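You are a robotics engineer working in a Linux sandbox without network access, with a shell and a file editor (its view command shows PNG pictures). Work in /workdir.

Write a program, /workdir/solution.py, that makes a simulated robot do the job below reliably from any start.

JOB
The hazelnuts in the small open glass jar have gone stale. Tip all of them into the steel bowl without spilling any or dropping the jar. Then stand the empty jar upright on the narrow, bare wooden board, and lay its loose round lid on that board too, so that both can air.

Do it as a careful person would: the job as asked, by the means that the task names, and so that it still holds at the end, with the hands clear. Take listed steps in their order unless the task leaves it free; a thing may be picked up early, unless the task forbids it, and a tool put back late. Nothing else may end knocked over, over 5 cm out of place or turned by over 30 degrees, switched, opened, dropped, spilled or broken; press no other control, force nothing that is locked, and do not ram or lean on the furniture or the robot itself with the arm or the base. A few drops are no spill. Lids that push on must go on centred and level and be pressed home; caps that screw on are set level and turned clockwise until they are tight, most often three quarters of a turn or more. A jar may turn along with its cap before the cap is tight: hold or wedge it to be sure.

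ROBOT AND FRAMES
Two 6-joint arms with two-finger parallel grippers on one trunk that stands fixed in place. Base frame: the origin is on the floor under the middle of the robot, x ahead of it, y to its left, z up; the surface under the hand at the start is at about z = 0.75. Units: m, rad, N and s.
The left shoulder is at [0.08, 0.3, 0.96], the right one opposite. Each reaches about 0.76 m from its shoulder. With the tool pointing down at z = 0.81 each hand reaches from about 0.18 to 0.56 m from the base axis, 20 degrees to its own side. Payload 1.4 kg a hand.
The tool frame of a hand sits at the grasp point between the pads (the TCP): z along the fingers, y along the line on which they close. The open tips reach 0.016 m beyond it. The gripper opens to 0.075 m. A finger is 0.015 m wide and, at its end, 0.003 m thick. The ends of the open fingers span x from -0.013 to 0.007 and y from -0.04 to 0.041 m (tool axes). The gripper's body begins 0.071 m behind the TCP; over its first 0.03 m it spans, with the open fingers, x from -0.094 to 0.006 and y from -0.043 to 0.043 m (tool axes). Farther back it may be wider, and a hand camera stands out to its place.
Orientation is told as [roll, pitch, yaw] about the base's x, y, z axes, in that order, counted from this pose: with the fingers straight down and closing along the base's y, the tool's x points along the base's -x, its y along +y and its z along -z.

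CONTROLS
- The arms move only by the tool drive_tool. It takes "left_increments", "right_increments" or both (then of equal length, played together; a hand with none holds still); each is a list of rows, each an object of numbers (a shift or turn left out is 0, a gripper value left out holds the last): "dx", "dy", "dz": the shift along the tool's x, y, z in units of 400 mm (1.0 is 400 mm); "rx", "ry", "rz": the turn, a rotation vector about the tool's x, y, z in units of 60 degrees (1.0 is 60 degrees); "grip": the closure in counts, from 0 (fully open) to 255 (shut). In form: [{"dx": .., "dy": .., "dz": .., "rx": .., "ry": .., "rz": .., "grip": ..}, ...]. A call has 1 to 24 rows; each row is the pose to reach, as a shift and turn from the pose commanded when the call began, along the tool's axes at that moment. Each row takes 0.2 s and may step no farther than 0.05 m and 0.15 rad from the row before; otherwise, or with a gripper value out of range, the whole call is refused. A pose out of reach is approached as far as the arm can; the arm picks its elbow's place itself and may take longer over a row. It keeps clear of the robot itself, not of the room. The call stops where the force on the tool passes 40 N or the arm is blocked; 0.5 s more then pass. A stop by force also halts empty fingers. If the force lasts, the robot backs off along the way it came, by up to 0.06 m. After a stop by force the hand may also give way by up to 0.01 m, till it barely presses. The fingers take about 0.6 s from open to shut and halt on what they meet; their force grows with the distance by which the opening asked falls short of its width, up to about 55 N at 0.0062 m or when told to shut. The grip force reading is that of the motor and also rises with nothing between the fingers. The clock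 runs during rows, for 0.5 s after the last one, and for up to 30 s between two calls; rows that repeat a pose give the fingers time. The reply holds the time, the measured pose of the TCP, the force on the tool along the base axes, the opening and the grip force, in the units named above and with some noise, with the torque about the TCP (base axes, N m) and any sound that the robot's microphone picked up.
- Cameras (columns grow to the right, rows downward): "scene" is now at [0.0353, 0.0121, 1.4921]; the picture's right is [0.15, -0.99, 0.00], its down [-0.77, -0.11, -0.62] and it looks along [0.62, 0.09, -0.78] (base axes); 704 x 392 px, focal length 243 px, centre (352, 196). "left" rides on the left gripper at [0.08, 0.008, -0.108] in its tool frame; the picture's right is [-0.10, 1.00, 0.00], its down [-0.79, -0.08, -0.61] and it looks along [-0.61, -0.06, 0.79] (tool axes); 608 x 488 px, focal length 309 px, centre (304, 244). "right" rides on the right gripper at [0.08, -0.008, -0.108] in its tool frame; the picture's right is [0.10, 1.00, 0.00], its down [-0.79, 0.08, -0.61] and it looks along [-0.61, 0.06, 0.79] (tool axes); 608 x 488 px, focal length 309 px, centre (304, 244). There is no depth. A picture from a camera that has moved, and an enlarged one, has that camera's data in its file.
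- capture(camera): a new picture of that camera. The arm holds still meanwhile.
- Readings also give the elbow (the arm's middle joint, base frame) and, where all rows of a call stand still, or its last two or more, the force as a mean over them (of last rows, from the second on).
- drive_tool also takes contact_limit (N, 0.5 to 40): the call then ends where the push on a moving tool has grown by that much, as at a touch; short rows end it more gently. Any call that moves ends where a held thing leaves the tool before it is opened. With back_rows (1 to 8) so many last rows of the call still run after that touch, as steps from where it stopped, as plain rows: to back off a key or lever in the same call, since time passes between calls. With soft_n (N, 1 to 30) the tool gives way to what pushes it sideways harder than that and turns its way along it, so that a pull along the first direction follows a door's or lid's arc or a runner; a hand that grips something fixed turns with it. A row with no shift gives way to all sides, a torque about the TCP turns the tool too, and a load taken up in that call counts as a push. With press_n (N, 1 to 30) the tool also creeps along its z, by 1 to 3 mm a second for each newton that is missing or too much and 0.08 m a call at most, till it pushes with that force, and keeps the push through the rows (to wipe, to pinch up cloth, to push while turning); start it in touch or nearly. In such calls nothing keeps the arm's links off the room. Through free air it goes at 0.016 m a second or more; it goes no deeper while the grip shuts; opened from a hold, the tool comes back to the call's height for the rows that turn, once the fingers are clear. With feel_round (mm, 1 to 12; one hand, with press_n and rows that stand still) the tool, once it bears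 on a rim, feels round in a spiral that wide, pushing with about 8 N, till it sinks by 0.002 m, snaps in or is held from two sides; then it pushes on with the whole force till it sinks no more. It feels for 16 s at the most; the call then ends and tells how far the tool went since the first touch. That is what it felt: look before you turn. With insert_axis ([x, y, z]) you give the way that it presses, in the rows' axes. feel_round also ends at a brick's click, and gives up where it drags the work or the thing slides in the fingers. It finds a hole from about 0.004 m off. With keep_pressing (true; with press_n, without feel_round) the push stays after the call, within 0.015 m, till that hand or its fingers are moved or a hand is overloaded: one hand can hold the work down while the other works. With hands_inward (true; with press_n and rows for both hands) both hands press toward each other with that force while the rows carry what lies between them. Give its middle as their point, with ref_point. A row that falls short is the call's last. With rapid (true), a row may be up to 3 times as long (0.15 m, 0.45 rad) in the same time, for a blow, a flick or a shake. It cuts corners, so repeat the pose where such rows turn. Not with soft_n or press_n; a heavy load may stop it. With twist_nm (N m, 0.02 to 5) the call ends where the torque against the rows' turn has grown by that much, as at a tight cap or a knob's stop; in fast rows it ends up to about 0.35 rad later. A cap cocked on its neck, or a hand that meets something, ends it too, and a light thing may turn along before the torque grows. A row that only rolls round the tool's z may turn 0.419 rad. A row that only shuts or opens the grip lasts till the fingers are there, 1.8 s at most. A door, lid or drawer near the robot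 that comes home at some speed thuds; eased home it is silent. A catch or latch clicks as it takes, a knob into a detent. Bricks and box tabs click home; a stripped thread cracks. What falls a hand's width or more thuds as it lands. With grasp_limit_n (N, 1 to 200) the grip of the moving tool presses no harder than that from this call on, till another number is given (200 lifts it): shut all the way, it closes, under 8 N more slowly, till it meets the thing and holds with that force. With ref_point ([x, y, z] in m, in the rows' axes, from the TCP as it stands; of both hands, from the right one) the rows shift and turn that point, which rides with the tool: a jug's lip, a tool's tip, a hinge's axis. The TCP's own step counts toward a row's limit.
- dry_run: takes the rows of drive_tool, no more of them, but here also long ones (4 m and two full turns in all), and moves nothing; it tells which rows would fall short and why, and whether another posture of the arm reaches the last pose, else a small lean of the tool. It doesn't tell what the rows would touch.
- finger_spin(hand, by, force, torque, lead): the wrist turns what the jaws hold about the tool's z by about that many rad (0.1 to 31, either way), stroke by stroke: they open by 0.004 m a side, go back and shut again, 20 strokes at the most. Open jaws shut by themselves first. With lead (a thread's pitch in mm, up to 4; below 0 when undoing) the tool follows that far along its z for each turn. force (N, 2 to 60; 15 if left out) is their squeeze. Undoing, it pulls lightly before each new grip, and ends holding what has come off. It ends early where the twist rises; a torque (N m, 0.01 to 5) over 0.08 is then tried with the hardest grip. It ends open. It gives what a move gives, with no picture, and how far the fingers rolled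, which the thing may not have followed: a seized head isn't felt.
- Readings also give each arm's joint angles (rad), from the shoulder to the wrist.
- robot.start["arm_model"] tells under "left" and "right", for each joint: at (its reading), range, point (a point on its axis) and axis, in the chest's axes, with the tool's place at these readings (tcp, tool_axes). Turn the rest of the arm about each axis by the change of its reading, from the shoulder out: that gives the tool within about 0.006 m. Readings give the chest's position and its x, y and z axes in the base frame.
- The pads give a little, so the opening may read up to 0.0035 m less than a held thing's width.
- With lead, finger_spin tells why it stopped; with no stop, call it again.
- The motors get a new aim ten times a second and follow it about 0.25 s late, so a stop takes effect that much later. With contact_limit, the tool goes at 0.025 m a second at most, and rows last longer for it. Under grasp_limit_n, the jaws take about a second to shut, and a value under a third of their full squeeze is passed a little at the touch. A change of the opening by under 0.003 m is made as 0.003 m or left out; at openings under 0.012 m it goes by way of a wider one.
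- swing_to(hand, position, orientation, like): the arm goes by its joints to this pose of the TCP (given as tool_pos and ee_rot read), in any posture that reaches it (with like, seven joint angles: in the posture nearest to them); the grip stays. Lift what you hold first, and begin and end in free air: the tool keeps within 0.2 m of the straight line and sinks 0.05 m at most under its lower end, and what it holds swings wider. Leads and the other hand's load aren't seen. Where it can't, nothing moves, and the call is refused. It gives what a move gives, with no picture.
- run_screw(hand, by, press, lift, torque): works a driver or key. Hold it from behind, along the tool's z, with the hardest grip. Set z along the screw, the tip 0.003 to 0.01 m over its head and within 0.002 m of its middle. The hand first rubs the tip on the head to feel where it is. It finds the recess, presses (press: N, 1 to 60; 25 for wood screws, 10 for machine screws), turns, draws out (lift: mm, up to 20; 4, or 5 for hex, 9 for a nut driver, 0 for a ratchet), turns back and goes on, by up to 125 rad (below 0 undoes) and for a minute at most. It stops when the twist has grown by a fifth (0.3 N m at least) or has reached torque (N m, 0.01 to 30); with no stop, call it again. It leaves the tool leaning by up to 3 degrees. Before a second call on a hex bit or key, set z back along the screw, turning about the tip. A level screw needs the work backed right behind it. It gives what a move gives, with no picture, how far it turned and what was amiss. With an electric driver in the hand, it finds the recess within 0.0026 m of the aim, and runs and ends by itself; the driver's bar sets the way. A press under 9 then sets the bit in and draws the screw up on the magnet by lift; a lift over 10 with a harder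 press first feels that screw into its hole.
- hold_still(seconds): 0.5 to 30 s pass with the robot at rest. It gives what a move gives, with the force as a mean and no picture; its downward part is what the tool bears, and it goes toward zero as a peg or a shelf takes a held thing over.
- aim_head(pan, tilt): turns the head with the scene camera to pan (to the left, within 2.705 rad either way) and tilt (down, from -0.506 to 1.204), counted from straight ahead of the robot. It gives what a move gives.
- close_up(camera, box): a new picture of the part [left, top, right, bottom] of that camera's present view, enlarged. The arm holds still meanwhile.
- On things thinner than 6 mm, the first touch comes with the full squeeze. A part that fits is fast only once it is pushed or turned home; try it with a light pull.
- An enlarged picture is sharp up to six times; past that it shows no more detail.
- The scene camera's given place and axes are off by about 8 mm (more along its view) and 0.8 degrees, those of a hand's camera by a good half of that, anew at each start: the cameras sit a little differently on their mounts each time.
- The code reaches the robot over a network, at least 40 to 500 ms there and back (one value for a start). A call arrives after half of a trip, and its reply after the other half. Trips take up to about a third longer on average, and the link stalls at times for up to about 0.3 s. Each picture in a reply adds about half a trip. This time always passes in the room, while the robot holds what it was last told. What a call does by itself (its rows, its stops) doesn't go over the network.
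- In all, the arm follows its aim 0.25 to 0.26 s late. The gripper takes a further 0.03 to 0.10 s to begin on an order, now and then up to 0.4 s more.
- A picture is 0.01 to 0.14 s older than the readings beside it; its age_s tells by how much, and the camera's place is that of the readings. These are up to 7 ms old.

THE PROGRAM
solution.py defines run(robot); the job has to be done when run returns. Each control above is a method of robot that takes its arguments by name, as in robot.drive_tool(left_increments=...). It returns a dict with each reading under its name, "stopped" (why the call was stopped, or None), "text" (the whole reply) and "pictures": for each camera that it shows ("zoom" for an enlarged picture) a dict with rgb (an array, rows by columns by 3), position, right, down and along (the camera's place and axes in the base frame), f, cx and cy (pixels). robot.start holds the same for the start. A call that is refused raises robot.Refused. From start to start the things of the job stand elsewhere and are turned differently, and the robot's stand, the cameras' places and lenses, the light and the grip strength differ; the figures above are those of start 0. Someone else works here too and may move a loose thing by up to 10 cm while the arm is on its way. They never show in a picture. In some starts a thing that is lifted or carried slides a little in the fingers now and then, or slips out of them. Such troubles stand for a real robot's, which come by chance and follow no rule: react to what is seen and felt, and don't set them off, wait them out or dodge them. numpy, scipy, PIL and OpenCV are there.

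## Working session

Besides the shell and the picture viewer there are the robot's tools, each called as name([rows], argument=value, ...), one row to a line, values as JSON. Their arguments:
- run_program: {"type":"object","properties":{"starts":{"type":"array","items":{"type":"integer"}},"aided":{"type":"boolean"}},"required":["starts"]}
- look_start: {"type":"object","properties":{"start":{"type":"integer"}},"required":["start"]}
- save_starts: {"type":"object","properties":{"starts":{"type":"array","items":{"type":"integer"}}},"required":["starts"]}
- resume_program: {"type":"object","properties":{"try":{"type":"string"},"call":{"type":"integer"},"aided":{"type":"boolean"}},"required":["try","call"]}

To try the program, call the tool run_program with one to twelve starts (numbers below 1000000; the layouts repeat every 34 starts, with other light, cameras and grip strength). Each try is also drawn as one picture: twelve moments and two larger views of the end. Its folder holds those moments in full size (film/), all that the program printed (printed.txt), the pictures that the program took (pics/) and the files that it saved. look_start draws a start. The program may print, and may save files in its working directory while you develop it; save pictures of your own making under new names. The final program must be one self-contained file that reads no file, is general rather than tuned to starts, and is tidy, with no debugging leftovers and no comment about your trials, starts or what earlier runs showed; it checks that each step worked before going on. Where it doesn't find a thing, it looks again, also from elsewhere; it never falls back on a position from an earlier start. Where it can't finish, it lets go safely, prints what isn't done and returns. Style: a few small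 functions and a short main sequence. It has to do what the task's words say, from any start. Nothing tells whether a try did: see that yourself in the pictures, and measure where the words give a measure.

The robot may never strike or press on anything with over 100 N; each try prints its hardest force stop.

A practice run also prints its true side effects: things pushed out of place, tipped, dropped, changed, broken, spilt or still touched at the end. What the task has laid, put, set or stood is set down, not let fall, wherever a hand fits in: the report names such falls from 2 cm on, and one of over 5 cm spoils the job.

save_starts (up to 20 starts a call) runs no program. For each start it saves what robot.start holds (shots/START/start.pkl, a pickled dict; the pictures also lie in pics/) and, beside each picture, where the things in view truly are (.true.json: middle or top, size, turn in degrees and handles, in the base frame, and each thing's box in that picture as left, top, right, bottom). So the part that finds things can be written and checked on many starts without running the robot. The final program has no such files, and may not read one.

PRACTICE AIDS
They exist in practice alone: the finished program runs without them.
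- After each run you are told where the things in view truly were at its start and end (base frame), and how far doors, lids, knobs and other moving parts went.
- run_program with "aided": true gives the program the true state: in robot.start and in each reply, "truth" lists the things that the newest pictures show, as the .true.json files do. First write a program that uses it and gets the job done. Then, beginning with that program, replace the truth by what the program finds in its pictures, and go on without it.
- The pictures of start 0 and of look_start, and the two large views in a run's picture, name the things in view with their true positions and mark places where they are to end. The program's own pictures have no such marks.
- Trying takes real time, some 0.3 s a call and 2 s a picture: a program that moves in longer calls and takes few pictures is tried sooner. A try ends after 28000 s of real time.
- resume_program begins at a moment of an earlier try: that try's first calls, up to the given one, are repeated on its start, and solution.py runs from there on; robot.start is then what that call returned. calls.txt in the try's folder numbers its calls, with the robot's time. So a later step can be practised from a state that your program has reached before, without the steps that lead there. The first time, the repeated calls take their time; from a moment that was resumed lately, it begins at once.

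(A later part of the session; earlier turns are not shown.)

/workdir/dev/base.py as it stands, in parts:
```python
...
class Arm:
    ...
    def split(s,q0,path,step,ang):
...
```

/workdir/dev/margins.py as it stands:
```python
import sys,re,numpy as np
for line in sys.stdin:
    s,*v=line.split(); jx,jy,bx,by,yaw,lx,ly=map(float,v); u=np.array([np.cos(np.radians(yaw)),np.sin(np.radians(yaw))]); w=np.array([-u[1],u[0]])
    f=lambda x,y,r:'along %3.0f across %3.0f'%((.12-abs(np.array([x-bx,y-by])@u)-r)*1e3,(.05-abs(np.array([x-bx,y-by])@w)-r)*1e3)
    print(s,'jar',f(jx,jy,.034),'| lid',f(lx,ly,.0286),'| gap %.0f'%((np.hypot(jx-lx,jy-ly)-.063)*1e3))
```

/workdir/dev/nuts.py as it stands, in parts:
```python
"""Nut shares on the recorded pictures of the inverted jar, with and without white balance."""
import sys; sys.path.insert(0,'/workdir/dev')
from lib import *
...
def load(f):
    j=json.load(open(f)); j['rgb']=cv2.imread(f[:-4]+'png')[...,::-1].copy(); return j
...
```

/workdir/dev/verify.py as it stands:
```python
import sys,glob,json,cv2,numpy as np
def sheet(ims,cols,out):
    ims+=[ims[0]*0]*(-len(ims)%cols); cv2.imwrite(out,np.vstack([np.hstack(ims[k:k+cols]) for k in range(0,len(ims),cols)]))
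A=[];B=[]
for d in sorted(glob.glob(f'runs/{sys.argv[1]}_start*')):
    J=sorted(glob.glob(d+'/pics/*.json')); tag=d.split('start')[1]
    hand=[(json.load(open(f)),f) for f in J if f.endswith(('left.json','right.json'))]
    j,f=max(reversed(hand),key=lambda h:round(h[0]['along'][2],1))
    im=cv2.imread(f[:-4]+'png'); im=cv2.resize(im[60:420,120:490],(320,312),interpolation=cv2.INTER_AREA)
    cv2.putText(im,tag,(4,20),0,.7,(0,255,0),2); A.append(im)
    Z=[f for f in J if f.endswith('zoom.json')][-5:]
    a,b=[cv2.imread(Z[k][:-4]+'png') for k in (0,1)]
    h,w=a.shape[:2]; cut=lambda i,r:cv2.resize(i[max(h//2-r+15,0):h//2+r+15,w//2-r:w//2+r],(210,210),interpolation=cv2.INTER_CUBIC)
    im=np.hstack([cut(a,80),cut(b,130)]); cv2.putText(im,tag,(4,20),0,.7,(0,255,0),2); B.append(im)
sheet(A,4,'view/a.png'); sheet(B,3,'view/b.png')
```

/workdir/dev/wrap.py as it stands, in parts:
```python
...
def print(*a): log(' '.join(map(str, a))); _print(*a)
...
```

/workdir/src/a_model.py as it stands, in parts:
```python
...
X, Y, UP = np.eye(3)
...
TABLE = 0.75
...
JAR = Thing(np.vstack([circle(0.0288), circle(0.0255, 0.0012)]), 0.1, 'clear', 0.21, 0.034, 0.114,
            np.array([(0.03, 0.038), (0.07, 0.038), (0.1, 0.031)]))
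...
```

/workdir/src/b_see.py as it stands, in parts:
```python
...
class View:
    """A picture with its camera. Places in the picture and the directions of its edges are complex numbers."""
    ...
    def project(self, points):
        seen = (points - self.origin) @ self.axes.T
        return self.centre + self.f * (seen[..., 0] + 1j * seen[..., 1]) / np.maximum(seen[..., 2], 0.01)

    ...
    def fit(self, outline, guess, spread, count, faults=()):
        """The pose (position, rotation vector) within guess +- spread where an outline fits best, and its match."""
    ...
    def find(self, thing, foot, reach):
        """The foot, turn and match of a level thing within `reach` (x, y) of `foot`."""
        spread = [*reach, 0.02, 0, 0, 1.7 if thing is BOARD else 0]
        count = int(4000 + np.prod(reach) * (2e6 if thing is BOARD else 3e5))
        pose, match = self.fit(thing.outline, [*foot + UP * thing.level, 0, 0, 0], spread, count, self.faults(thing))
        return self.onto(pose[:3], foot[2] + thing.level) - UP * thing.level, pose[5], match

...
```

run_program(starts=[2006,2009,2012,2015,2018,2021,2024,2027,2030,2033,2036,2039])

```text
start 2006: the program ran to its end; ended at 277 s after 241 calls; force stops 0; side effects: none; picture: runs/037_start2006/film.png
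truly, at the start (base frame, m): hazelnuts jar middle [0.454, 0.004, 0.807], turned 56.0 degrees; mixing bowl middle [0.624, 0.182, 0.801], turned -139.0 degrees; serving board middle [0.487, -0.261, 0.756], turned -114.0 degrees; lid middle [0.257, -0.116, 0.757], turned 135.0 degrees
truly, at the end (base frame, m): hazelnuts jar middle [0.465, -0.312, 0.819], turned 23.0 degrees; mixing bowl middle [0.624, 0.182, 0.801], turned -139.0 degrees; serving board middle [0.487, -0.261, 0.756], turned -114.0 degrees; lid middle [0.51, -0.199, 0.769], turned 93.0 degrees
Done: the hazelnuts are in the bowl, and the jar and its lid are on the board.

start 2009: the program ran to its end; ended at 310 s after 238 calls; force stops 0; side effects: none; picture: runs/037_start2009/film.png
truly, at the start (base frame, m): hazelnuts jar middle [0.436, 0.035, 0.807], turned 42.0 degrees; mixing bowl middle [0.646, 0.18, 0.801], turned 117.0 degrees; serving board middle [0.52, -0.236, 0.756], turned -165.0 degrees; lid middle [0.238, -0.097, 0.757], turned 135.0 degrees
truly, at the end (base frame, m): hazelnuts jar middle [0.574, -0.224, 0.819], turned 7.0 degrees; mixing bowl middle [0.646, 0.18, 0.801], turned 117.0 degrees; serving board middle [0.52, -0.236, 0.756], turned -165.0 degrees; lid middle [0.486, -0.249, 0.769], turned 15.0 degrees
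Done: the hazelnuts are in the bowl, and the jar and its lid are on the board.

start 2012: the program ran to its end; ended at 215 s after 180 calls; force stops 0; side effects: none; picture: runs/037_start2012/film.png
truly, at the start (base frame, m): hazelnuts jar middle [0.312, 0.139, 0.807], turned -13.0 degrees; mixing bowl middle [0.558, 0.358, 0.801], turned -74.0 degrees; serving board middle [0.585, -0.024, 0.756], turned 22.0 degrees; lid middle [0.33, -0.046, 0.757], turned -180.0 degrees
truly, at the end (base frame, m): hazelnuts jar middle [0.526, -0.049, 0.819], turned -17.0 degrees; mixing bowl middle [0.558, 0.358, 0.801], turned -73.0 degrees; serving board middle [0.585, -0.024, 0.756], turned 22.0 degrees; lid middle [0.635, 0.01, 0.769], turned -168.0 degrees
Done: the hazelnuts are in the bowl, and the jar and its lid are on the board.

start 2015: the program ran to its end; ended at 418 s after 307 calls; force stops 0; side effects: none; picture: runs/037_start2015/film.png
truly, at the start (base frame, m): hazelnuts jar middle [0.593, -0.008, 0.807], turned 134.0 degrees; mixing bowl middle [0.666, 0.31, 0.801], turned -32.0 degrees; serving board middle [0.552, -0.203, 0.756], turned -7.0 degrees; lid middle [0.397, 0.001, 0.757], turned 135.0 degrees
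truly, at the end (base frame, m): hazelnuts jar middle [0.607, -0.205, 0.819], turned 113.0 degrees; mixing bowl middle [0.666, 0.31, 0.801], turned -32.0 degrees; serving board middle [0.552, -0.203, 0.756], turned -7.0 degrees; lid middle [0.502, -0.197, 0.769], turned 99.0 degrees
Done: the hazelnuts are in the bowl, and the jar and its lid are on the board.

start 2018: the program ran to its end; ended at 388 s after 260 calls; force stops 0; side effects: none; picture: runs/037_start2018/film.png
truly, at the start (base frame, m): hazelnuts jar middle [0.439, 0.062, 0.807], turned -103.0 degrees; mixing bowl middle [0.695, 0.08, 0.801], turned 136.0 degrees; serving board middle [0.453, -0.273, 0.756], turned -123.0 degrees; lid middle [0.296, -0.154, 0.757], turned 135.0 degrees
truly, at the end (base frame, m): hazelnuts jar middle [0.415, -0.323, 0.819], turned -151.0 degrees; mixing bowl middle [0.695, 0.08, 0.801], turned 136.0 degrees; serving board middle [0.453, -0.273, 0.756], turned -123.0 degrees; lid middle [0.48, -0.22, 0.769], turned 108.0 degrees
Done: the hazelnuts are in the bowl, and the jar and its lid are on the board.

start 2021: the program ran to its end; ended at 396 s after 256 calls; force stops 0; side effects: none; picture: runs/037_start2021/film.png
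truly, at the start (base frame, m): hazelnuts jar middle [0.528, -0.048, 0.807], turned -132.0 degrees; mixing bowl middle [0.65, 0.178, 0.801], turned -106.0 degrees; serving board middle [0.706, -0.316, 0.756], turned 84.0 degrees; lid middle [0.48, -0.319, 0.757], turned -180.0 degrees
truly, at the end (base frame, m): hazelnuts jar middle [0.718, -0.252, 0.819], turned -157.0 degrees; mixing bowl middle [0.65, 0.178, 0.801], turned -106.0 degrees; serving board middle [0.705, -0.316, 0.756], turned 83.0 degrees; lid middle [0.699, -0.377, 0.769], turned 173.0 degrees
Done: the hazelnuts are in the bowl, and the jar and its lid are on the board.

start 2024: the program ran to its end; ended at 273 s after 258 calls; force stops 0; side effects: none; picture: runs/037_start2024/film.png
truly, at the start (base frame, m): hazelnuts jar middle [0.409, 0.084, 0.807], turned 166.0 degrees; mixing bowl middle [0.803, 0.074, 0.801], turned 161.0 degrees; serving board middle [0.628, -0.232, 0.756], turned -149.0 degrees; lid middle [0.332, -0.135, 0.757], turned 135.0 degrees
truly, at the end (base frame, m): hazelnuts jar middle [0.684, -0.209, 0.819], turned 124.0 degrees; mixing bowl middle [0.803, 0.074, 0.801], turned 161.0 degrees; serving board middle [0.628, -0.232, 0.756], turned -149.0 degrees; lid middle [0.593, -0.259, 0.769], turned 117.0 degrees
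Done: the hazelnuts are in the bowl, and the jar and its lid are on the board.

start 2027: the program ran to its end; ended at 305 s after 268 calls; force stops 0; side effects: none; picture: runs/037_start2027/film.png
truly, at the start (base frame, m): hazelnuts jar middle [0.521, 0.012, 0.807], turned -142.0 degrees; mixing bowl middle [0.622, 0.253, 0.801], turned 154.0 degrees; serving board middle [0.757, -0.182, 0.756], turned 158.0 degrees; lid middle [0.579, -0.2, 0.757], turned -180.0 degrees
truly, at the end (base frame, m): hazelnuts jar middle [0.757, -0.186, 0.819], turned -168.0 degrees; mixing bowl middle [0.622, 0.253, 0.801], turned 154.0 degrees; serving board middle [0.757, -0.182, 0.756], turned 158.0 degrees; lid middle [0.673, -0.158, 0.769], turned 168.0 degrees
Done: the hazelnuts are in the bowl, and the jar and its lid are on the board.

start 2030: the program ran to its end; ended at 312 s after 266 calls; force stops 0; side effects: none; picture: runs/037_start2030/film.png
truly, at the start (base frame, m): hazelnuts jar middle [0.511, -0.027, 0.807], turned -110.0 degrees; mixing bowl middle [0.62, 0.161, 0.801], turned 75.0 degrees; serving board middle [0.734, -0.283, 0.756], turned -79.0 degrees; lid middle [0.599, -0.25, 0.757], turned -180.0 degrees
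truly, at the end (base frame, m): hazelnuts jar middle [0.734, -0.341, 0.819], turned -145.0 degrees; mixing bowl middle [0.62, 0.161, 0.801], turned 75.0 degrees; serving board middle [0.734, -0.283, 0.756], turned -79.0 degrees; lid middle [0.703, -0.205, 0.769], turned 180.0 degrees
Done: the hazelnuts are in the bowl, and the jar and its lid are on the board.

start 2033: the program ran to its end; ended at 252 s after 231 calls; force stops 0; side effects: none; picture: runs/037_start2033/film.png
truly, at the start (base frame, m): hazelnuts jar middle [0.544, 0.091, 0.807], turned 126.0 degrees; mixing bowl middle [0.531, 0.309, 0.801], turned 157.0 degrees; serving board middle [0.598, -0.189, 0.756], turned -64.0 degrees; lid middle [0.42, -0.15, 0.757], turned -180.0 degrees
truly, at the end (base frame, m): hazelnuts jar middle [0.623, -0.247, 0.819], turned 79.0 degrees; mixing bowl middle [0.531, 0.309, 0.801], turned 157.0 degrees; serving board middle [0.598, -0.189, 0.756], turned -64.0 degrees; lid middle [0.57, -0.135, 0.769], turned 119.0 degrees
Done: the hazelnuts are in the bowl, and the jar and its lid are on the board.

start 2036: the program ran to its end; ended at 330 s after 228 calls; force stops 0; side effects: none; picture: runs/037_start2036/film.png
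truly, at the start (base frame, m): hazelnuts jar middle [0.549, 0.015, 0.807], turned 13.0 degrees; mixing bowl middle [0.554, 0.218, 0.801], turned 174.0 degrees; serving board middle [0.717, -0.124, 0.756], turned -92.0 degrees; lid middle [0.538, -0.15, 0.757], turned -180.0 degrees
truly, at the end (base frame, m): hazelnuts jar middle [0.72, -0.058, 0.819], turned -11.0 degrees; mixing bowl middle [0.554, 0.218, 0.801], turned 174.0 degrees; serving board middle [0.717, -0.124, 0.756], turned -92.0 degrees; lid middle [0.71, -0.19, 0.769], turned 174.0 degrees
Done: the hazelnuts are in the bowl, and the jar and its lid are on the board.

start 2039: the program ran to its end; ended at 326 s after 272 calls; force stops 0; side effects: none; picture: runs/037_start2039/film.png
truly, at the start (base frame, m): hazelnuts jar middle [0.371, 0.172, 0.807], turned 126.0 degrees; mixing bowl middle [0.587, 0.191, 0.801], turned -8.0 degrees; serving board middle [0.643, -0.093, 0.756], turned 165.0 degrees; lid middle [0.38, -0.148, 0.757], turned -180.0 degrees
truly, at the end (base frame, m): hazelnuts jar middle [0.693, -0.092, 0.819], turned 92.0 degrees; mixing bowl middle [0.587, 0.191, 0.801], turned -8.0 degrees; serving board middle [0.643, -0.093, 0.756], turned 165.0 degrees; lid middle [0.571, -0.079, 0.769], turned 161.0 degrees
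Done: the hazelnuts are in the bowl, and the jar and its lid are on the board.
```

```bash
cd /workdir && python dev/margins.py <<'EOF'
2006 0.465 -0.312 0.487 -0.261 -114 0.51 -0.199
2009 0.574 -0.224 0.52 -0.236 -165 0.486 -0.249
2012 0.526 -0.049 0.585 -0.024 22 0.635 0.01
2015 0.607 -0.205 0.552 -0.203 -7 0.502 -0.197
2018 0.415 -0.323 0.453 -0.273 -123 0.48 -0.22
2021 0.718 -0.252 0.705 -0.316 83 0.699 -0.377
2024 0.684 -0.209 0.628 -0.232 -149 0.593 -0.259
2027 0.757 -0.186 0.757 -0.182 158 0.673 -0.158
2030 0.734 -0.341 0.734 -0.283 -79 0.703 -0.205
2033 0.623 -0.247 0.598 -0.189 -64 0.57 -0.135
2036 0.72 -0.058 0.717 -0.124 -92 0.71 -0.19
2039 0.693 -0.092 0.643 -0.093 165 0.571 -0.079
EOF
python dev/verify.py 037
```

```text
2006 jar along  30 across  15 | lid along  25 across  17 | gap 59
2009 jar along  31 across  14 | lid along  55 across  18 | gap 28
2012 jar along  22 across  15 | lid along  32 across   9 | gap 61
2015 jar along  31 across  11 | lid along  41 across  21 | gap 42
2018 jar along  23 across  11 | lid along  32 across  15 | gap 59
2021 jar along  21 across  11 | lid along  30 across  20 | gap 63
2024 jar along  26 across   7 | lid along  47 across  16 | gap 41
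2027 jar along  85 across  12 | lid along   5 across  12 | gap 26
2030 jar along  29 across   5 | lid along   9 across   6 | gap 76
2033 jar along  23 across  13 | lid along  31 across  20 | gap 61
2036 jar along  20 across  15 | lid along  25 across  17 | gap 69
2039 jar along  38 across   2 | lid along  18 across  16 | gap 60
```

View /workdir/view/a.png

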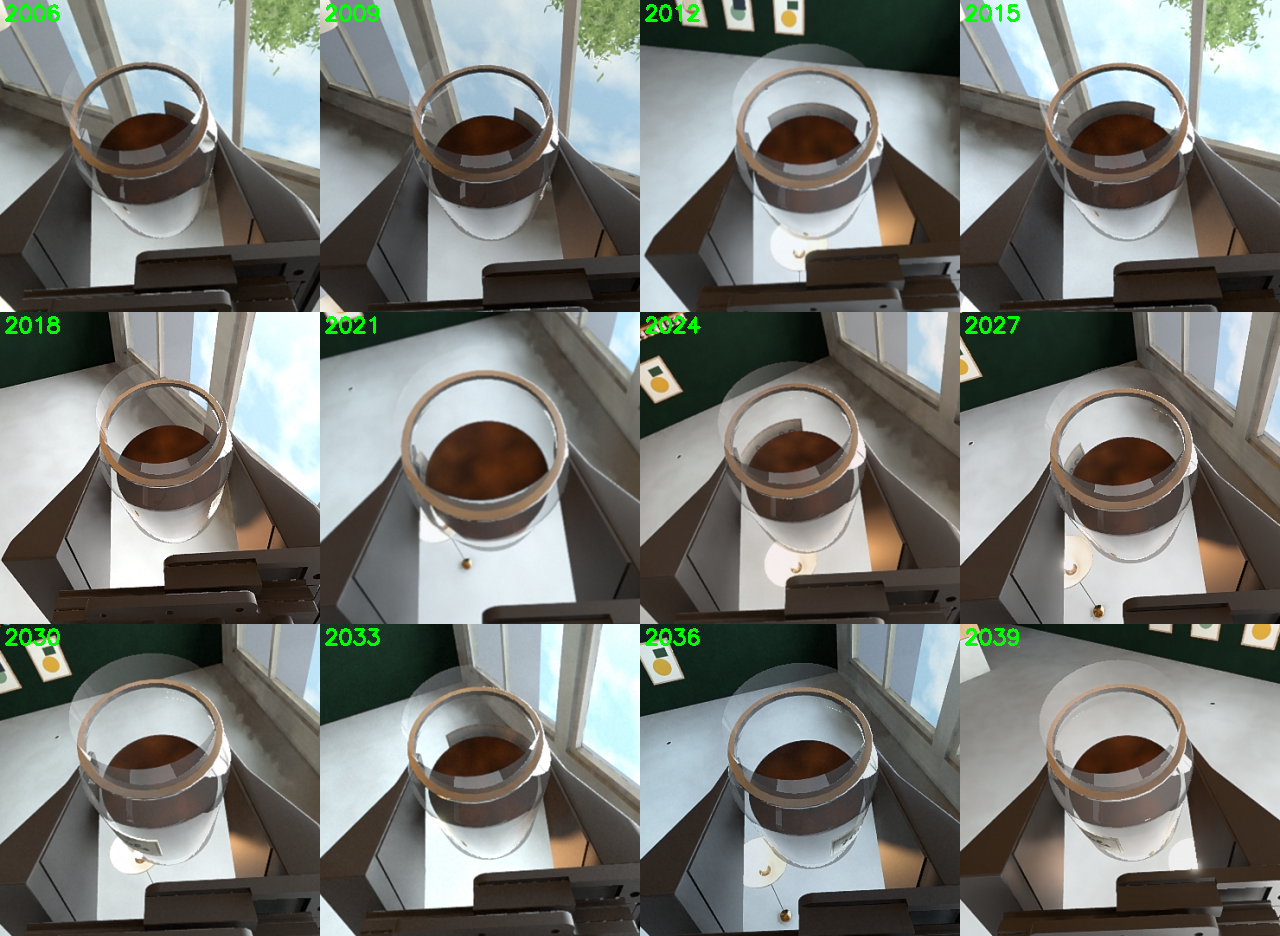

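View /workdir/view/b.png

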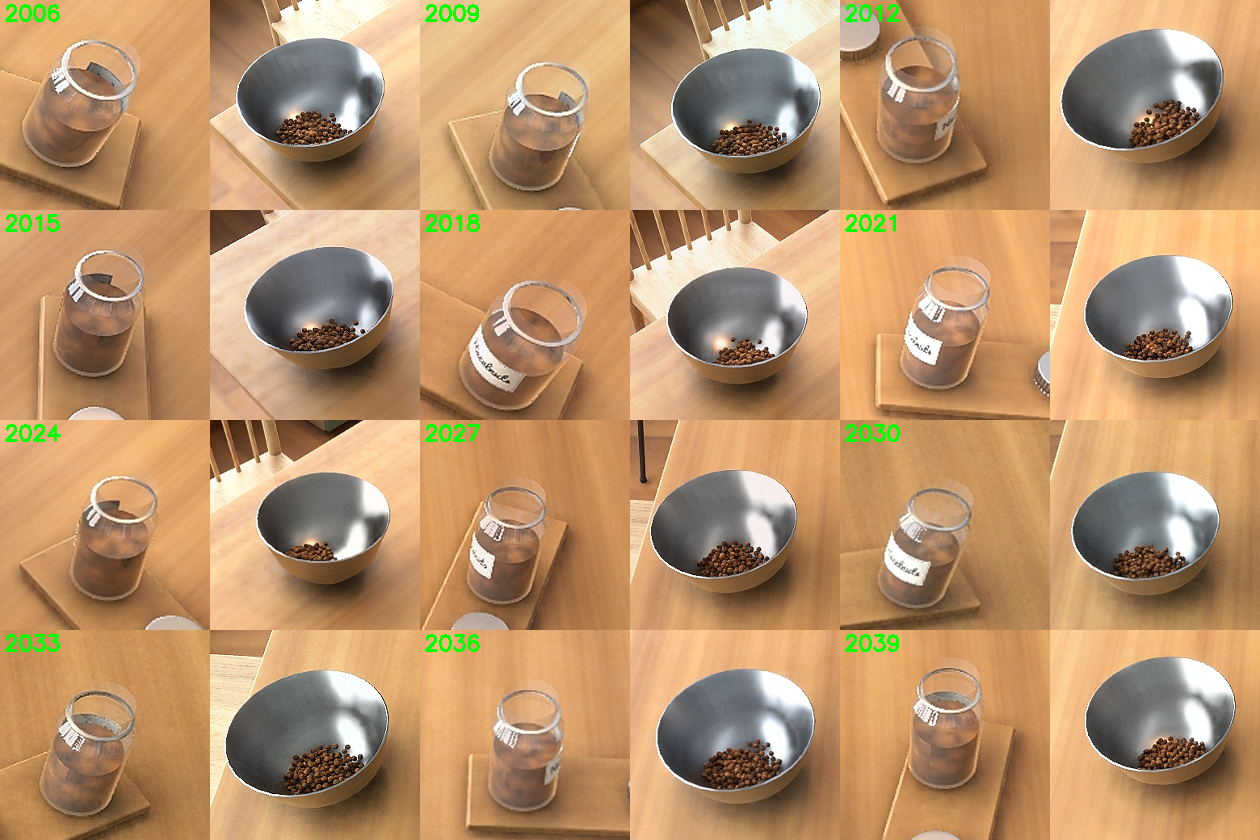

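run_program(starts=[2007,2008,2010,2011,2013,2014,2016,2017,2019,2020,2022])

```text
start 2007: the program ran to its end; ended at 276 s after 232 calls; force stops 0; side effects: none; picture: runs/038_start2007/film.png
truly, at the start (base frame, m): hazelnuts jar middle [0.496, -0.013, 0.807], turned -110.0 degrees; mixing bowl middle [0.573, 0.222, 0.801], turned 87.0 degrees; serving board middle [0.664, -0.235, 0.756], turned -91.0 degrees; lid middle [0.48, -0.205, 0.757], turned -180.0 degrees
truly, at the end (base frame, m): hazelnuts jar middle [0.672, -0.168, 0.819], turned -135.0 degrees; mixing bowl middle [0.573, 0.222, 0.801], turned 87.0 degrees; serving board middle [0.664, -0.235, 0.756], turned -91.0 degrees; lid middle [0.671, -0.3, 0.769], turned -168.0 degrees
Done: the hazelnuts are in the bowl, and the jar and its lid are on the board.

start 2008: the program ran to its end; ended at 217 s after 191 calls; force stops 0; side effects: none; picture: runs/038_start2008/film.png
truly, at the start (base frame, m): hazelnuts jar middle [0.325, 0.146, 0.807], turned -37.0 degrees; mixing bowl middle [0.486, 0.478, 0.801], turned -135.0 degrees; serving board middle [0.501, -0.054, 0.756], turned 90.0 degrees; lid middle [0.33, -0.034, 0.757], turned -180.0 degrees
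truly, at the end (base frame, m): hazelnuts jar middle [0.506, 0.0, 0.819], turned -49.0 degrees; mixing bowl middle [0.486, 0.478, 0.801], turned -135.0 degrees; serving board middle [0.501, -0.054, 0.756], turned 90.0 degrees; lid middle [0.498, -0.118, 0.769], turned -162.0 degrees
Done: the hazelnuts are in the bowl, and the jar and its lid are on the board.

start 2010: the program ran to its end; ended at 1617 s after 1860 calls; force stops 0; side effects: none; picture: runs/038_start2010/film.png
truly, at the start (base frame, m): hazelnuts jar middle [0.472, -0.205, 0.807], turned 83.0 degrees; mixing bowl middle [0.527, 0.19, 0.801], turned -71.0 degrees; serving board middle [0.658, -0.249, 0.756], turned -12.0 degrees; lid middle [0.48, -0.31, 0.757], turned -180.0 degrees
truly, at the end (base frame, m): hazelnuts jar middle [0.602, -0.236, 0.819], turned 76.0 degrees; mixing bowl middle [0.527, 0.19, 0.801], turned -71.0 degrees; serving board middle [0.658, -0.249, 0.756], turned -12.0 degrees; lid middle [0.718, -0.274, 0.769], turned -168.0 degrees
Trouble: the jar is not to be seen.
Trouble: the jar is not to be seen.
Trouble: the jar is not to be seen.
Trouble: the jar is not to be seen.
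Trouble: the jar is not to be seen.
Trouble: the jar is not to be seen.
Trouble: the jar is not to be seen.
Trouble: the jar is not to be seen.
Trouble: the jar is not to be seen.
Trouble: the jar is not to be seen.
Not done: the final check.

start 2011: the program ran to its end; ended at 330 s after 280 calls; force stops 0; side effects: none; picture: runs/038_start2011/film.png
truly, at the start (base frame, m): hazelnuts jar middle [0.481, -0.095, 0.807], turned 57.0 degrees; mixing bowl middle [0.6, 0.113, 0.801], turned -175.0 degrees; serving board middle [0.694, -0.145, 0.756], turned 101.0 degrees; lid middle [0.43, -0.297, 0.757], turned -180.0 degrees
truly, at the end (base frame, m): hazelnuts jar middle [0.683, -0.082, 0.819], turned 53.0 degrees; mixing bowl middle [0.6, 0.113, 0.801], turned -175.0 degrees; serving board middle [0.694, -0.145, 0.756], turned 101.0 degrees; lid middle [0.696, -0.227, 0.769], turned -175.0 degrees
Done: the hazelnuts are in the bowl, and the jar and its lid are on the board.

start 2013: the program ran to its end; ended at 281 s after 250 calls; force stops 0; side effects: none; picture: runs/038_start2013/film.png
truly, at the start (base frame, m): hazelnuts jar middle [0.547, -0.025, 0.807], turned 115.0 degrees; mixing bowl middle [0.639, 0.24, 0.801], turned 68.0 degrees; serving board middle [0.402, -0.216, 0.756], turned 5.0 degrees; lid middle [0.298, -0.086, 0.757], turned 135.0 degrees
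truly, at the end (base frame, m): hazelnuts jar middle [0.469, -0.21, 0.819], turned 90.0 degrees; mixing bowl middle [0.639, 0.24, 0.801], turned 68.0 degrees; serving board middle [0.402, -0.216, 0.756], turned 5.0 degrees; lid middle [0.355, -0.219, 0.769], turned 105.0 degrees
Done: the hazelnuts are in the bowl, and the jar and its lid are on the board.

start 2014: the program ran to its end; ended at 330 s after 269 calls; force stops 0; side effects: none; picture: runs/038_start2014/film.png
truly, at the start (base frame, m): hazelnuts jar middle [0.648, 0.067, 0.807], turned -179.0 degrees; mixing bowl middle [0.546, 0.254, 0.801], turned 2.0 degrees; serving board middle [0.739, -0.142, 0.756], turned -128.0 degrees; lid middle [0.508, -0.15, 0.757], turned -180.0 degrees
truly, at the end (base frame, m): hazelnuts jar middle [0.754, -0.127, 0.819], turned 139.0 degrees; mixing bowl middle [0.546, 0.254, 0.801], turned 2.0 degrees; serving board middle [0.739, -0.142, 0.756], turned -128.0 degrees; lid middle [0.683, -0.197, 0.769], turned 180.0 degrees
Done: the hazelnuts are in the bowl, and the jar and its lid are on the board.

start 2016: the program ran to its end; ended at 349 s after 280 calls; force stops 0; side effects: none; picture: runs/038_start2016/film.png
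truly, at the start (base frame, m): hazelnuts jar middle [0.584, -0.015, 0.807], turned -28.0 degrees; mixing bowl middle [0.635, 0.201, 0.801], turned -16.0 degrees; serving board middle [0.602, -0.212, 0.756], turned 134.0 degrees; lid middle [0.429, -0.25, 0.757], turned -180.0 degrees
truly, at the end (base frame, m): hazelnuts jar middle [0.562, -0.162, 0.819], turned -42.0 degrees; mixing bowl middle [0.635, 0.201, 0.801], turned -16.0 degrees; serving board middle [0.602, -0.212, 0.756], turned 134.0 degrees; lid middle [0.646, -0.255, 0.769], turned 162.0 degrees
Trouble: the left hand cannot get at the jar.
Done: the hazelnuts are in the bowl, and the jar and its lid are on the board.

start 2017: the program ran to its end; ended at 293 s after 262 calls; force stops 0; side effects: none; picture: runs/038_start2017/film.png
truly, at the start (base frame, m): hazelnuts jar middle [0.371, 0.025, 0.807], turned -165.0 degrees; mixing bowl middle [0.687, 0.061, 0.801], turned -28.0 degrees; serving board middle [0.506, -0.201, 0.756], turned -90.0 degrees; lid middle [0.264, -0.052, 0.757], turned 135.0 degrees
truly, at the end (base frame, m): hazelnuts jar middle [0.503, -0.255, 0.819], turned 153.0 degrees; mixing bowl middle [0.687, 0.061, 0.801], turned -28.0 degrees; serving board middle [0.506, -0.201, 0.756], turned -90.0 degrees; lid middle [0.504, -0.132, 0.769], turned 117.0 degrees
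Done: the hazelnuts are in the bowl, and the jar and its lid are on the board.

start 2019: the program ran to its end; ended at 308 s after 263 calls; force stops 0; side effects: none; picture: runs/038_start2019/film.png
truly, at the start (base frame, m): hazelnuts jar middle [0.513, -0.049, 0.807], turned -74.0 degrees; mixing bowl middle [0.701, 0.303, 0.801], turned -176.0 degrees; serving board middle [0.73, -0.145, 0.756], turned 90.0 degrees; lid middle [0.544, -0.15, 0.757], turned -180.0 degrees
truly, at the end (base frame, m): hazelnuts jar middle [0.731, -0.076, 0.819], turned -86.0 degrees; mixing bowl middle [0.701, 0.303, 0.801], turned -176.0 degrees; serving board middle [0.73, -0.145, 0.756], turned 90.0 degrees; lid middle [0.73, -0.205, 0.769], turned 168.0 degrees
Done: the hazelnuts are in the bowl, and the jar and its lid are on the board.

start 2020: the program ran to its end; ended at 287 s after 237 calls; force stops 0; side effects: none; picture: runs/038_start2020/film.png
truly, at the start (base frame, m): hazelnuts jar middle [0.356, 0.089, 0.807], turned 6.0 degrees; mixing bowl middle [0.629, 0.18, 0.801], turned -37.0 degrees; serving board middle [0.552, -0.213, 0.756], turned 133.0 degrees; lid middle [0.303, -0.091, 0.757], turned 135.0 degrees
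truly, at the end (base frame, m): hazelnuts jar middle [0.59, -0.245, 0.819], turned -42.0 degrees; mixing bowl middle [0.629, 0.18, 0.801], turned -37.0 degrees; serving board middle [0.552, -0.213, 0.756], turned 133.0 degrees; lid middle [0.504, -0.162, 0.769], turned 57.0 degrees
Done: the hazelnuts are in the bowl, and the jar and its lid are on the board.

start 2022: the program ran to its end; ended at 400 s after 262 calls; force stops 0; side effects: none; picture: runs/038_start2022/film.png
truly, at the start (base frame, m): hazelnuts jar middle [0.509, -0.066, 0.807], turned -91.0 degrees; mixing bowl middle [0.63, 0.131, 0.801], turned -41.0 degrees; serving board middle [0.757, -0.166, 0.756], turned 88.0 degrees; lid middle [0.541, -0.3, 0.757], turned -180.0 degrees
truly, at the end (base frame, m): hazelnuts jar middle [0.753, -0.133, 0.819], turned -110.0 degrees; mixing bowl middle [0.63, 0.131, 0.801], turned -41.0 degrees; serving board middle [0.757, -0.166, 0.756], turned 88.0 degrees; lid middle [0.734, -0.25, 0.769], turned -162.0 degrees
Done: the hazelnuts are in the bowl, and the jar and its lid are on the board.
```

run_program(starts=[2023,2025,2026,2028,2029,2031,2032,2034,2035,2037,2038])

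```text
start 2023: the program ran to its end; ended at 268 s after 195 calls; force stops 0; side effects: none; picture: runs/039_start2023/film.png
truly, at the start (base frame, m): hazelnuts jar middle [0.393, 0.033, 0.807], turned 67.0 degrees; mixing bowl middle [0.609, 0.132, 0.801], turned -129.0 degrees; serving board middle [0.376, -0.238, 0.756], turned 74.0 degrees; lid middle [0.274, -0.062, 0.757], turned 135.0 degrees
truly, at the end (base frame, m): hazelnuts jar middle [0.39, -0.159, 0.819], turned 45.0 degrees; mixing bowl middle [0.609, 0.132, 0.801], turned -129.0 degrees; serving board middle [0.376, -0.238, 0.756], turned 74.0 degrees; lid middle [0.358, -0.295, 0.769], turned 69.0 degrees
Done: the hazelnuts are in the bowl, and the jar and its lid are on the board.

start 2025: the program ran to its end; ended at 315 s after 247 calls; force stops 0; side effects: none; picture: runs/039_start2025/film.png
truly, at the start (base frame, m): hazelnuts jar middle [0.494, -0.336, 0.807], turned -34.0 degrees; mixing bowl middle [0.552, 0.049, 0.801], turned 66.0 degrees; serving board middle [0.69, -0.419, 0.756], turned 38.0 degrees; lid middle [0.43, -0.446, 0.757], turned -180.0 degrees
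truly, at the end (base frame, m): hazelnuts jar middle [0.721, -0.392, 0.819], turned -34.0 degrees; mixing bowl middle [0.552, 0.049, 0.801], turned 66.0 degrees; serving board middle [0.69, -0.419, 0.756], turned 37.0 degrees; lid middle [0.638, -0.453, 0.769], turned -149.0 degrees
Done: the hazelnuts are in the bowl, and the jar and its lid are on the board.

start 2026: the program ran to its end; ended at 380 s after 271 calls; force stops 0; side effects: none; picture: runs/039_start2026/film.png
truly, at the start (base frame, m): hazelnuts jar middle [0.474, 0.101, 0.807], turned 161.0 degrees; mixing bowl middle [0.626, 0.327, 0.801], turned 39.0 degrees; serving board middle [0.68, 0.01, 0.756], turned -36.0 degrees; lid middle [0.43, -0.173, 0.757], turned -180.0 degrees
truly, at the end (base frame, m): hazelnuts jar middle [0.7, -0.007, 0.819], turned 143.0 degrees; mixing bowl middle [0.626, 0.327, 0.801], turned 39.0 degrees; serving board middle [0.68, 0.01, 0.756], turned -36.0 degrees; lid middle [0.628, 0.053, 0.769], turned -150.0 degrees
Done: the hazelnuts are in the bowl, and the jar and its lid are on the board.

start 2028: the program ran to its end; ended at 246 s after 224 calls; force stops 0; side effects: none; picture: runs/039_start2028/film.png
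truly, at the start (base frame, m): hazelnuts jar middle [0.484, -0.062, 0.807], turned -71.0 degrees; mixing bowl middle [0.575, 0.2, 0.801], turned 166.0 degrees; serving board middle [0.671, -0.136, 0.756], turned 34.0 degrees; lid middle [0.48, -0.196, 0.757], turned -180.0 degrees
truly, at the end (base frame, m): hazelnuts jar middle [0.714, -0.108, 0.819], turned -87.0 degrees; mixing bowl middle [0.575, 0.2, 0.801], turned 166.0 degrees; serving board middle [0.671, -0.136, 0.756], turned 34.0 degrees; lid middle [0.615, -0.173, 0.769], turned -174.0 degrees
Done: the hazelnuts are in the bowl, and the jar and its lid are on the board.

start 2029: the program ran to its end; ended at 382 s after 340 calls; force stops 0; side effects: none; picture: runs/039_start2029/film.png
truly, at the start (base frame, m): hazelnuts jar middle [0.696, -0.042, 0.807], turned -168.0 degrees; mixing bowl middle [0.622, 0.213, 0.801], turned 141.0 degrees; serving board middle [0.782, -0.233, 0.756], turned 166.0 degrees; lid middle [0.578, -0.2, 0.757], turned -180.0 degrees
truly, at the end (base frame, m): hazelnuts jar middle [0.787, -0.236, 0.819], turned 162.0 degrees; mixing bowl middle [0.533, 0.217, 0.801], turned 142.0 degrees; serving board middle [0.782, -0.233, 0.756], turned 166.0 degrees; lid middle [0.702, -0.223, 0.769], turned 174.0 degrees
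Trouble: the right arm does not reach that far.
Done: the hazelnuts are in the bowl, and the jar and its lid are on the board.

start 2031: the program ran to its end; ended at 280 s after 255 calls; force stops 0; side effects: none; picture: runs/039_start2031/film.png
truly, at the start (base frame, m): hazelnuts jar middle [0.487, 0.042, 0.807], turned 104.0 degrees; mixing bowl middle [0.767, 0.168, 0.801], turned -45.0 degrees; serving board middle [0.509, -0.218, 0.756], turned 161.0 degrees; lid middle [0.33, -0.117, 0.757], turned 135.0 degrees
truly, at the end (base frame, m): hazelnuts jar middle [0.57, -0.235, 0.819], turned 75.0 degrees; mixing bowl middle [0.767, 0.168, 0.801], turned -45.0 degrees; serving board middle [0.509, -0.218, 0.756], turned 161.0 degrees; lid middle [0.439, -0.196, 0.769], turned 105.0 degrees
Done: the hazelnuts are in the bowl, and the jar and its lid are on the board.

start 2032: the program ran to its end; ended at 365 s after 316 calls; force stops 0; side effects: none; picture: runs/039_start2032/film.png
truly, at the start (base frame, m): hazelnuts jar middle [0.432, 0.181, 0.807], turned -172.0 degrees; mixing bowl middle [0.61, 0.321, 0.801], turned 99.0 degrees; serving board middle [0.666, -0.028, 0.756], turned 23.0 degrees; lid middle [0.443, -0.15, 0.757], turned -180.0 degrees
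truly, at the end (base frame, m): hazelnuts jar middle [0.694, -0.008, 0.819], turned 160.0 degrees; mixing bowl middle [0.694, 0.306, 0.801], turned 100.0 degrees; serving board middle [0.666, -0.028, 0.756], turned 22.0 degrees; lid middle [0.605, -0.055, 0.769], turned 179.0 degrees
Done: the hazelnuts are in the bowl, and the jar and its lid are on the board.

start 2034: the program ran to its end; ended at 384 s after 292 calls; force stops 0; side effects: none; picture: runs/039_start2034/film.png
truly, at the start (base frame, m): hazelnuts jar middle [0.584, -0.199, 0.807], turned 88.0 degrees; mixing bowl middle [0.7, 0.181, 0.801], turned -91.0 degrees; serving board middle [0.79, -0.271, 0.756], turned -155.0 degrees; lid middle [0.53, -0.311, 0.757], turned -180.0 degrees
truly, at the end (base frame, m): hazelnuts jar middle [0.795, -0.259, 0.819], turned 75.0 degrees; mixing bowl middle [0.7, 0.181, 0.801], turned -91.0 degrees; serving board middle [0.79, -0.271, 0.756], turned -155.0 degrees; lid middle [0.709, -0.29, 0.769], turned -174.0 degrees
Done: the hazelnuts are in the bowl, and the jar and its lid are on the board.

start 2035: the program ran to its end; ended at 363 s after 261 calls; force stops 0; side effects: none; picture: runs/039_start2035/film.png
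truly, at the start (base frame, m): hazelnuts jar middle [0.398, 0.135, 0.807], turned 44.0 degrees; mixing bowl middle [0.702, 0.286, 0.801], turned -165.0 degrees; serving board middle [0.74, -0.167, 0.756], turned 170.0 degrees; lid middle [0.479, -0.15, 0.757], turned -180.0 degrees
truly, at the end (base frame, m): hazelnuts jar middle [0.751, -0.166, 0.819], turned 1.0 degrees; mixing bowl middle [0.702, 0.286, 0.801], turned -165.0 degrees; serving board middle [0.74, -0.167, 0.756], turned 170.0 degrees; lid middle [0.67, -0.151, 0.769], turned 162.0 degrees
Done: the hazelnuts are in the bowl, and the jar and its lid are on the board.

start 2037: the program ran to its end; ended at 277 s after 253 calls; force stops 0; side effects: none; picture: runs/039_start2037/film.png
truly, at the start (base frame, m): hazelnuts jar middle [0.491, -0.081, 0.807], turned 162.0 degrees; mixing bowl middle [0.628, 0.168, 0.801], turned 148.0 degrees; serving board middle [0.731, -0.308, 0.756], turned -76.0 degrees; lid middle [0.48, -0.338, 0.757], turned -180.0 degrees
truly, at the end (base frame, m): hazelnuts jar middle [0.754, -0.377, 0.819], turned 127.0 degrees; mixing bowl middle [0.628, 0.168, 0.801], turned 148.0 degrees; serving board middle [0.731, -0.308, 0.756], turned -76.0 degrees; lid middle [0.703, -0.236, 0.769], turned -168.0 degrees
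Done: the hazelnuts are in the bowl, and the jar and its lid are on the board.

start 2038: the program ran to its end; ended at 312 s after 244 calls; force stops 0; side effects: none; picture: runs/039_start2038/film.png
truly, at the start (base frame, m): hazelnuts jar middle [0.356, 0.04, 0.807], turned -165.0 degrees; mixing bowl middle [0.618, 0.232, 0.801], turned 163.0 degrees; serving board middle [0.53, -0.24, 0.756], turned 143.0 degrees; lid middle [0.3, -0.088, 0.757], turned 135.0 degrees
truly, at the end (base frame, m): hazelnuts jar middle [0.561, -0.271, 0.819], turned 153.0 degrees; mixing bowl middle [0.618, 0.232, 0.801], turned 163.0 degrees; serving board middle [0.53, -0.24, 0.756], turned 143.0 degrees; lid middle [0.472, -0.204, 0.769], turned 57.0 degrees
Done: the hazelnuts are in the bowl, and the jar and its lid are on the board.
```

```bash
cd /workdir && cat > dev/strip.py <<'EOF'
import sys,glob,cv2,numpy as np
F=sorted(glob.glob(f'runs/{sys.argv[1]}/pics/*.png'),key=lambda f:int(f.split('/')[-1].split('_')[0]))[int(sys.argv[2]):int(sys.argv[3])]
A=[]
for f in F:
    im=cv2.resize(cv2.imread(f),(256,170),interpolation=cv2.INTER_AREA); cv2.putText(im,f.split('/')[-1][:-4],(4,20),0,.6,(0,255,0),2); A.append(im)
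A+=[A[0]*0]*(-len(A)%5)
cv2.imwrite(sys.argv[4],np.vstack([np.hstack(A[k:k+5]) for k in range(0,len(A),5)]))
EOF
python dev/strip.py 039_start2029 4 39 view/a.png; python dev/strip.py 039_start2032 4 34 view/b.png; ls runs/038_start2010/pics | grep png | sort -n | head -70 | tr '\n' ' '
```

```text
000_left.png 000_right.png 000_scene.png 002_scene.png 011_zoom.png 012_zoom.png 013_zoom.png 014_zoom.png 015_zoom.png 017_zoom.png 023_right.png 025_right.png 029_right.png 031_right.png 036_right.png 041_right.png 079_right.png 135_right.png 187_zoom.png 192_zoom.png 213_zoom.png 214_zoom.png 215_zoom.png 216_zoom.png 217_zoom.png 220_right.png 222_right.png 227_right.png 231_right.png 242_zoom.png 256_zoom.png 257_zoom.png 259_zoom.png 260_zoom.png 261_zoom.png 262_zoom.png 263_zoom.png 264_zoom.png 266_scene.png 267_zoom.png 268_zoom.png 269_zoom.png 270_zoom.png 272_scene.png 273_zoom.png 274_zoom.png 275_zoom.png 276_zoom.png 278_scene.png 279_zoom.png 280_zoom.png 281_zoom.png 282_zoom.png 317_left.png 351_zoom.png 352_zoom.png 353_zoom.png 388_right.png 422_zoom.png 423_zoom.png 424_zoom.png 427_zoom.png 428_zoom.png 429_zoom.png 431_zoom.png 432_zoom.png 433_zoom.png 434_zoom.png 435_zoom.png 437_scene.png 
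```

View /workdir/view/a.png

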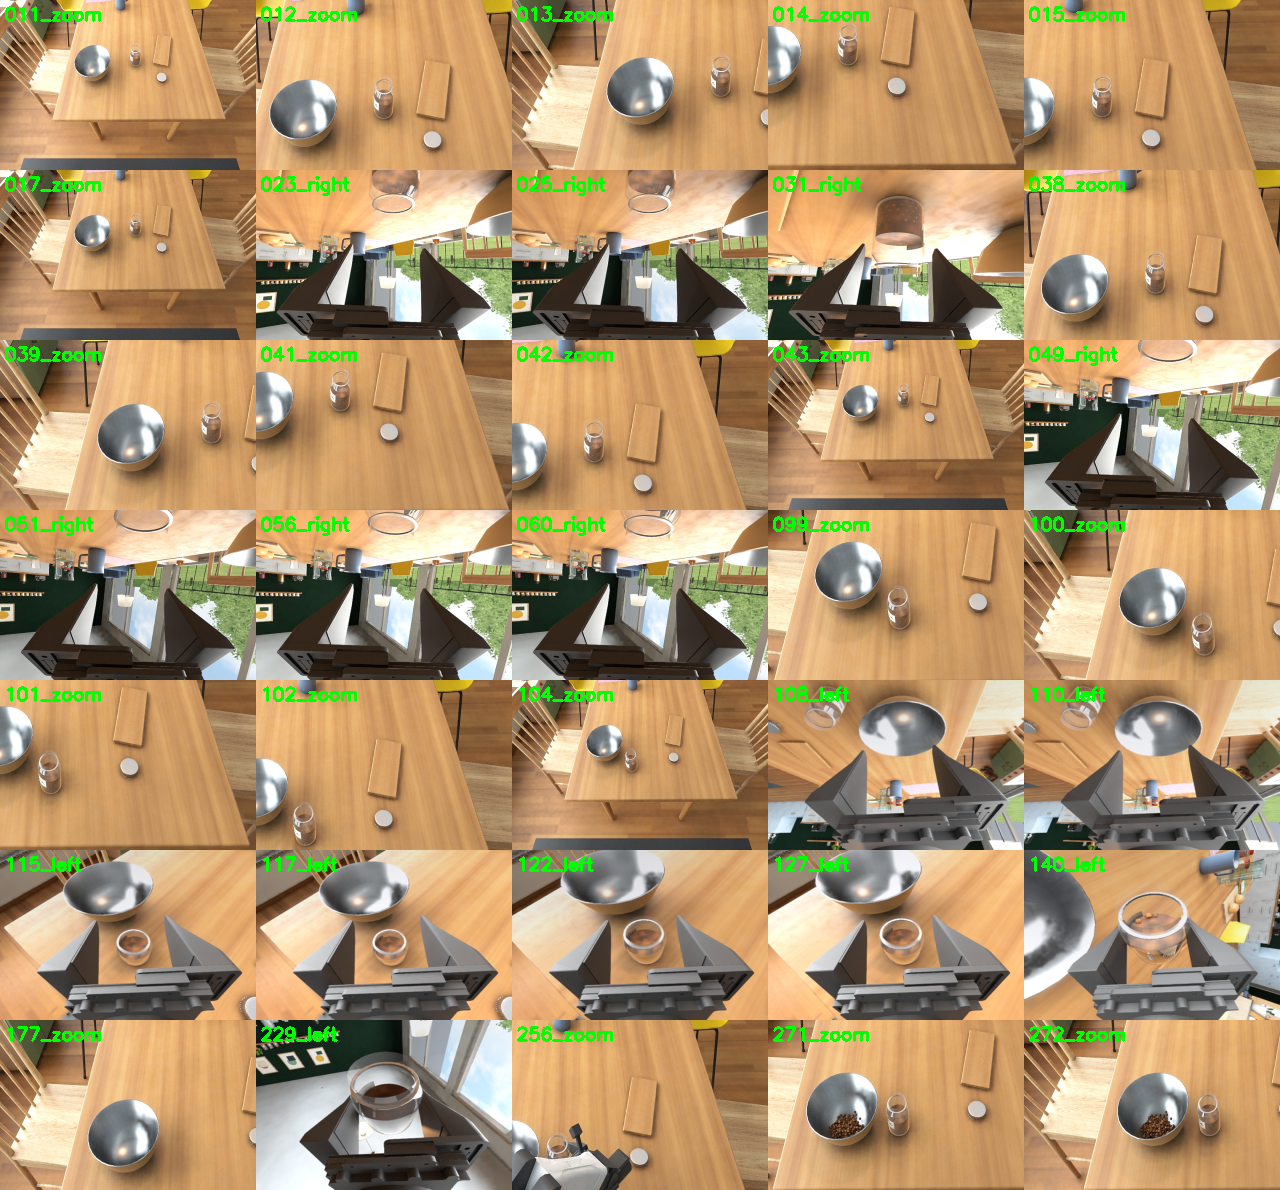

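View /workdir/view/b.png

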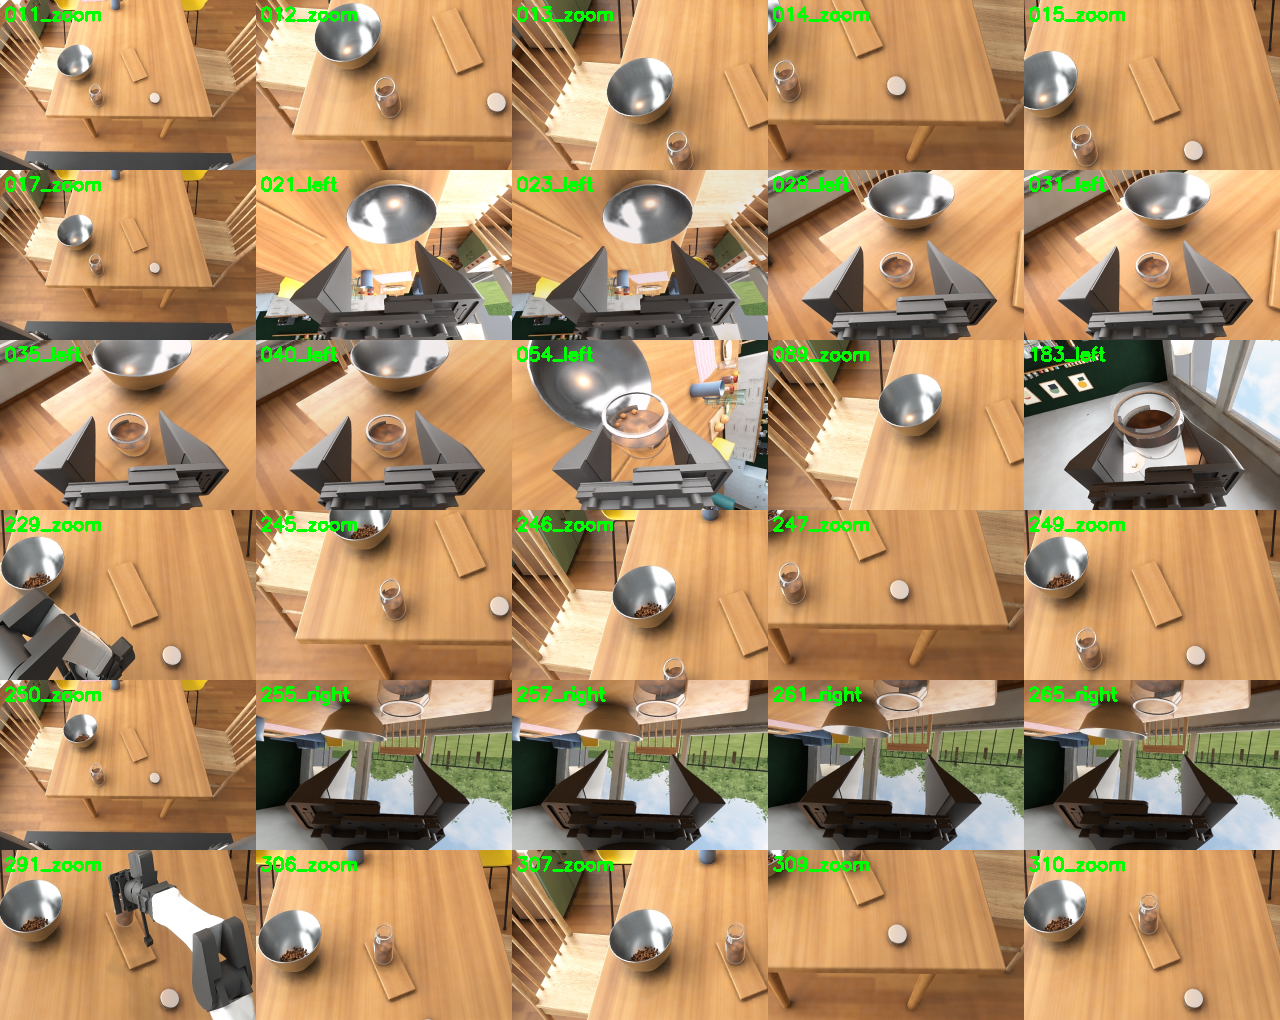

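```bash
cd /workdir && cat > dev/j1.py <<'EOF'
import sys; sys.path.insert(0,'/workdir/dev')
from nuts import *
A=[]
for f,true in (('038_start2010/pics/213',(.602,-.236)),('038_start2010/pics/256',(.602,-.236)),('038_start2010/pics/427',(.602,-.236))):
    p=load(f'runs/{f}_zoom.json'); v=View(p,1); near=np.r_[true,TABLE]
    foot,_,m=v.find(JAR,near,(.12,.12)); f2,_,m2=v.find(JAR,near,(.02,.02))
    pose,m3=v.fit(JAR.outline,[*near+UP*.112,0,0,0],[.02,.02,.02,0,0,0],8000)
    print(f,foot,'%.2f'%m,f2,'%.2f'%m2,'no faults %.2f'%m3)
    s=v.project(near+UP*.1); x,y=int(s.real),int(s.imag); A.append(cv2.resize(p['rgb'][y-90:y+110,x-100:x+100],(420,420),interpolation=cv2.INTER_CUBIC))
sheet(A,3)
EOF
python dev/j1.py
```

```text
038_start2010/pics/213 [ 0.621 -0.238  0.75 ] 0.24 [ 0.622 -0.239  0.75 ] 0.24 no faults 0.38
038_start2010/pics/256 [ 0.622 -0.238  0.75 ] 0.14 [ 0.622 -0.238  0.75 ] 0.14 no faults 0.38
038_start2010/pics/427 [ 0.623 -0.238  0.75 ] 0.14 [ 0.623 -0.238  0.75 ] 0.14 no faults 0.39
```

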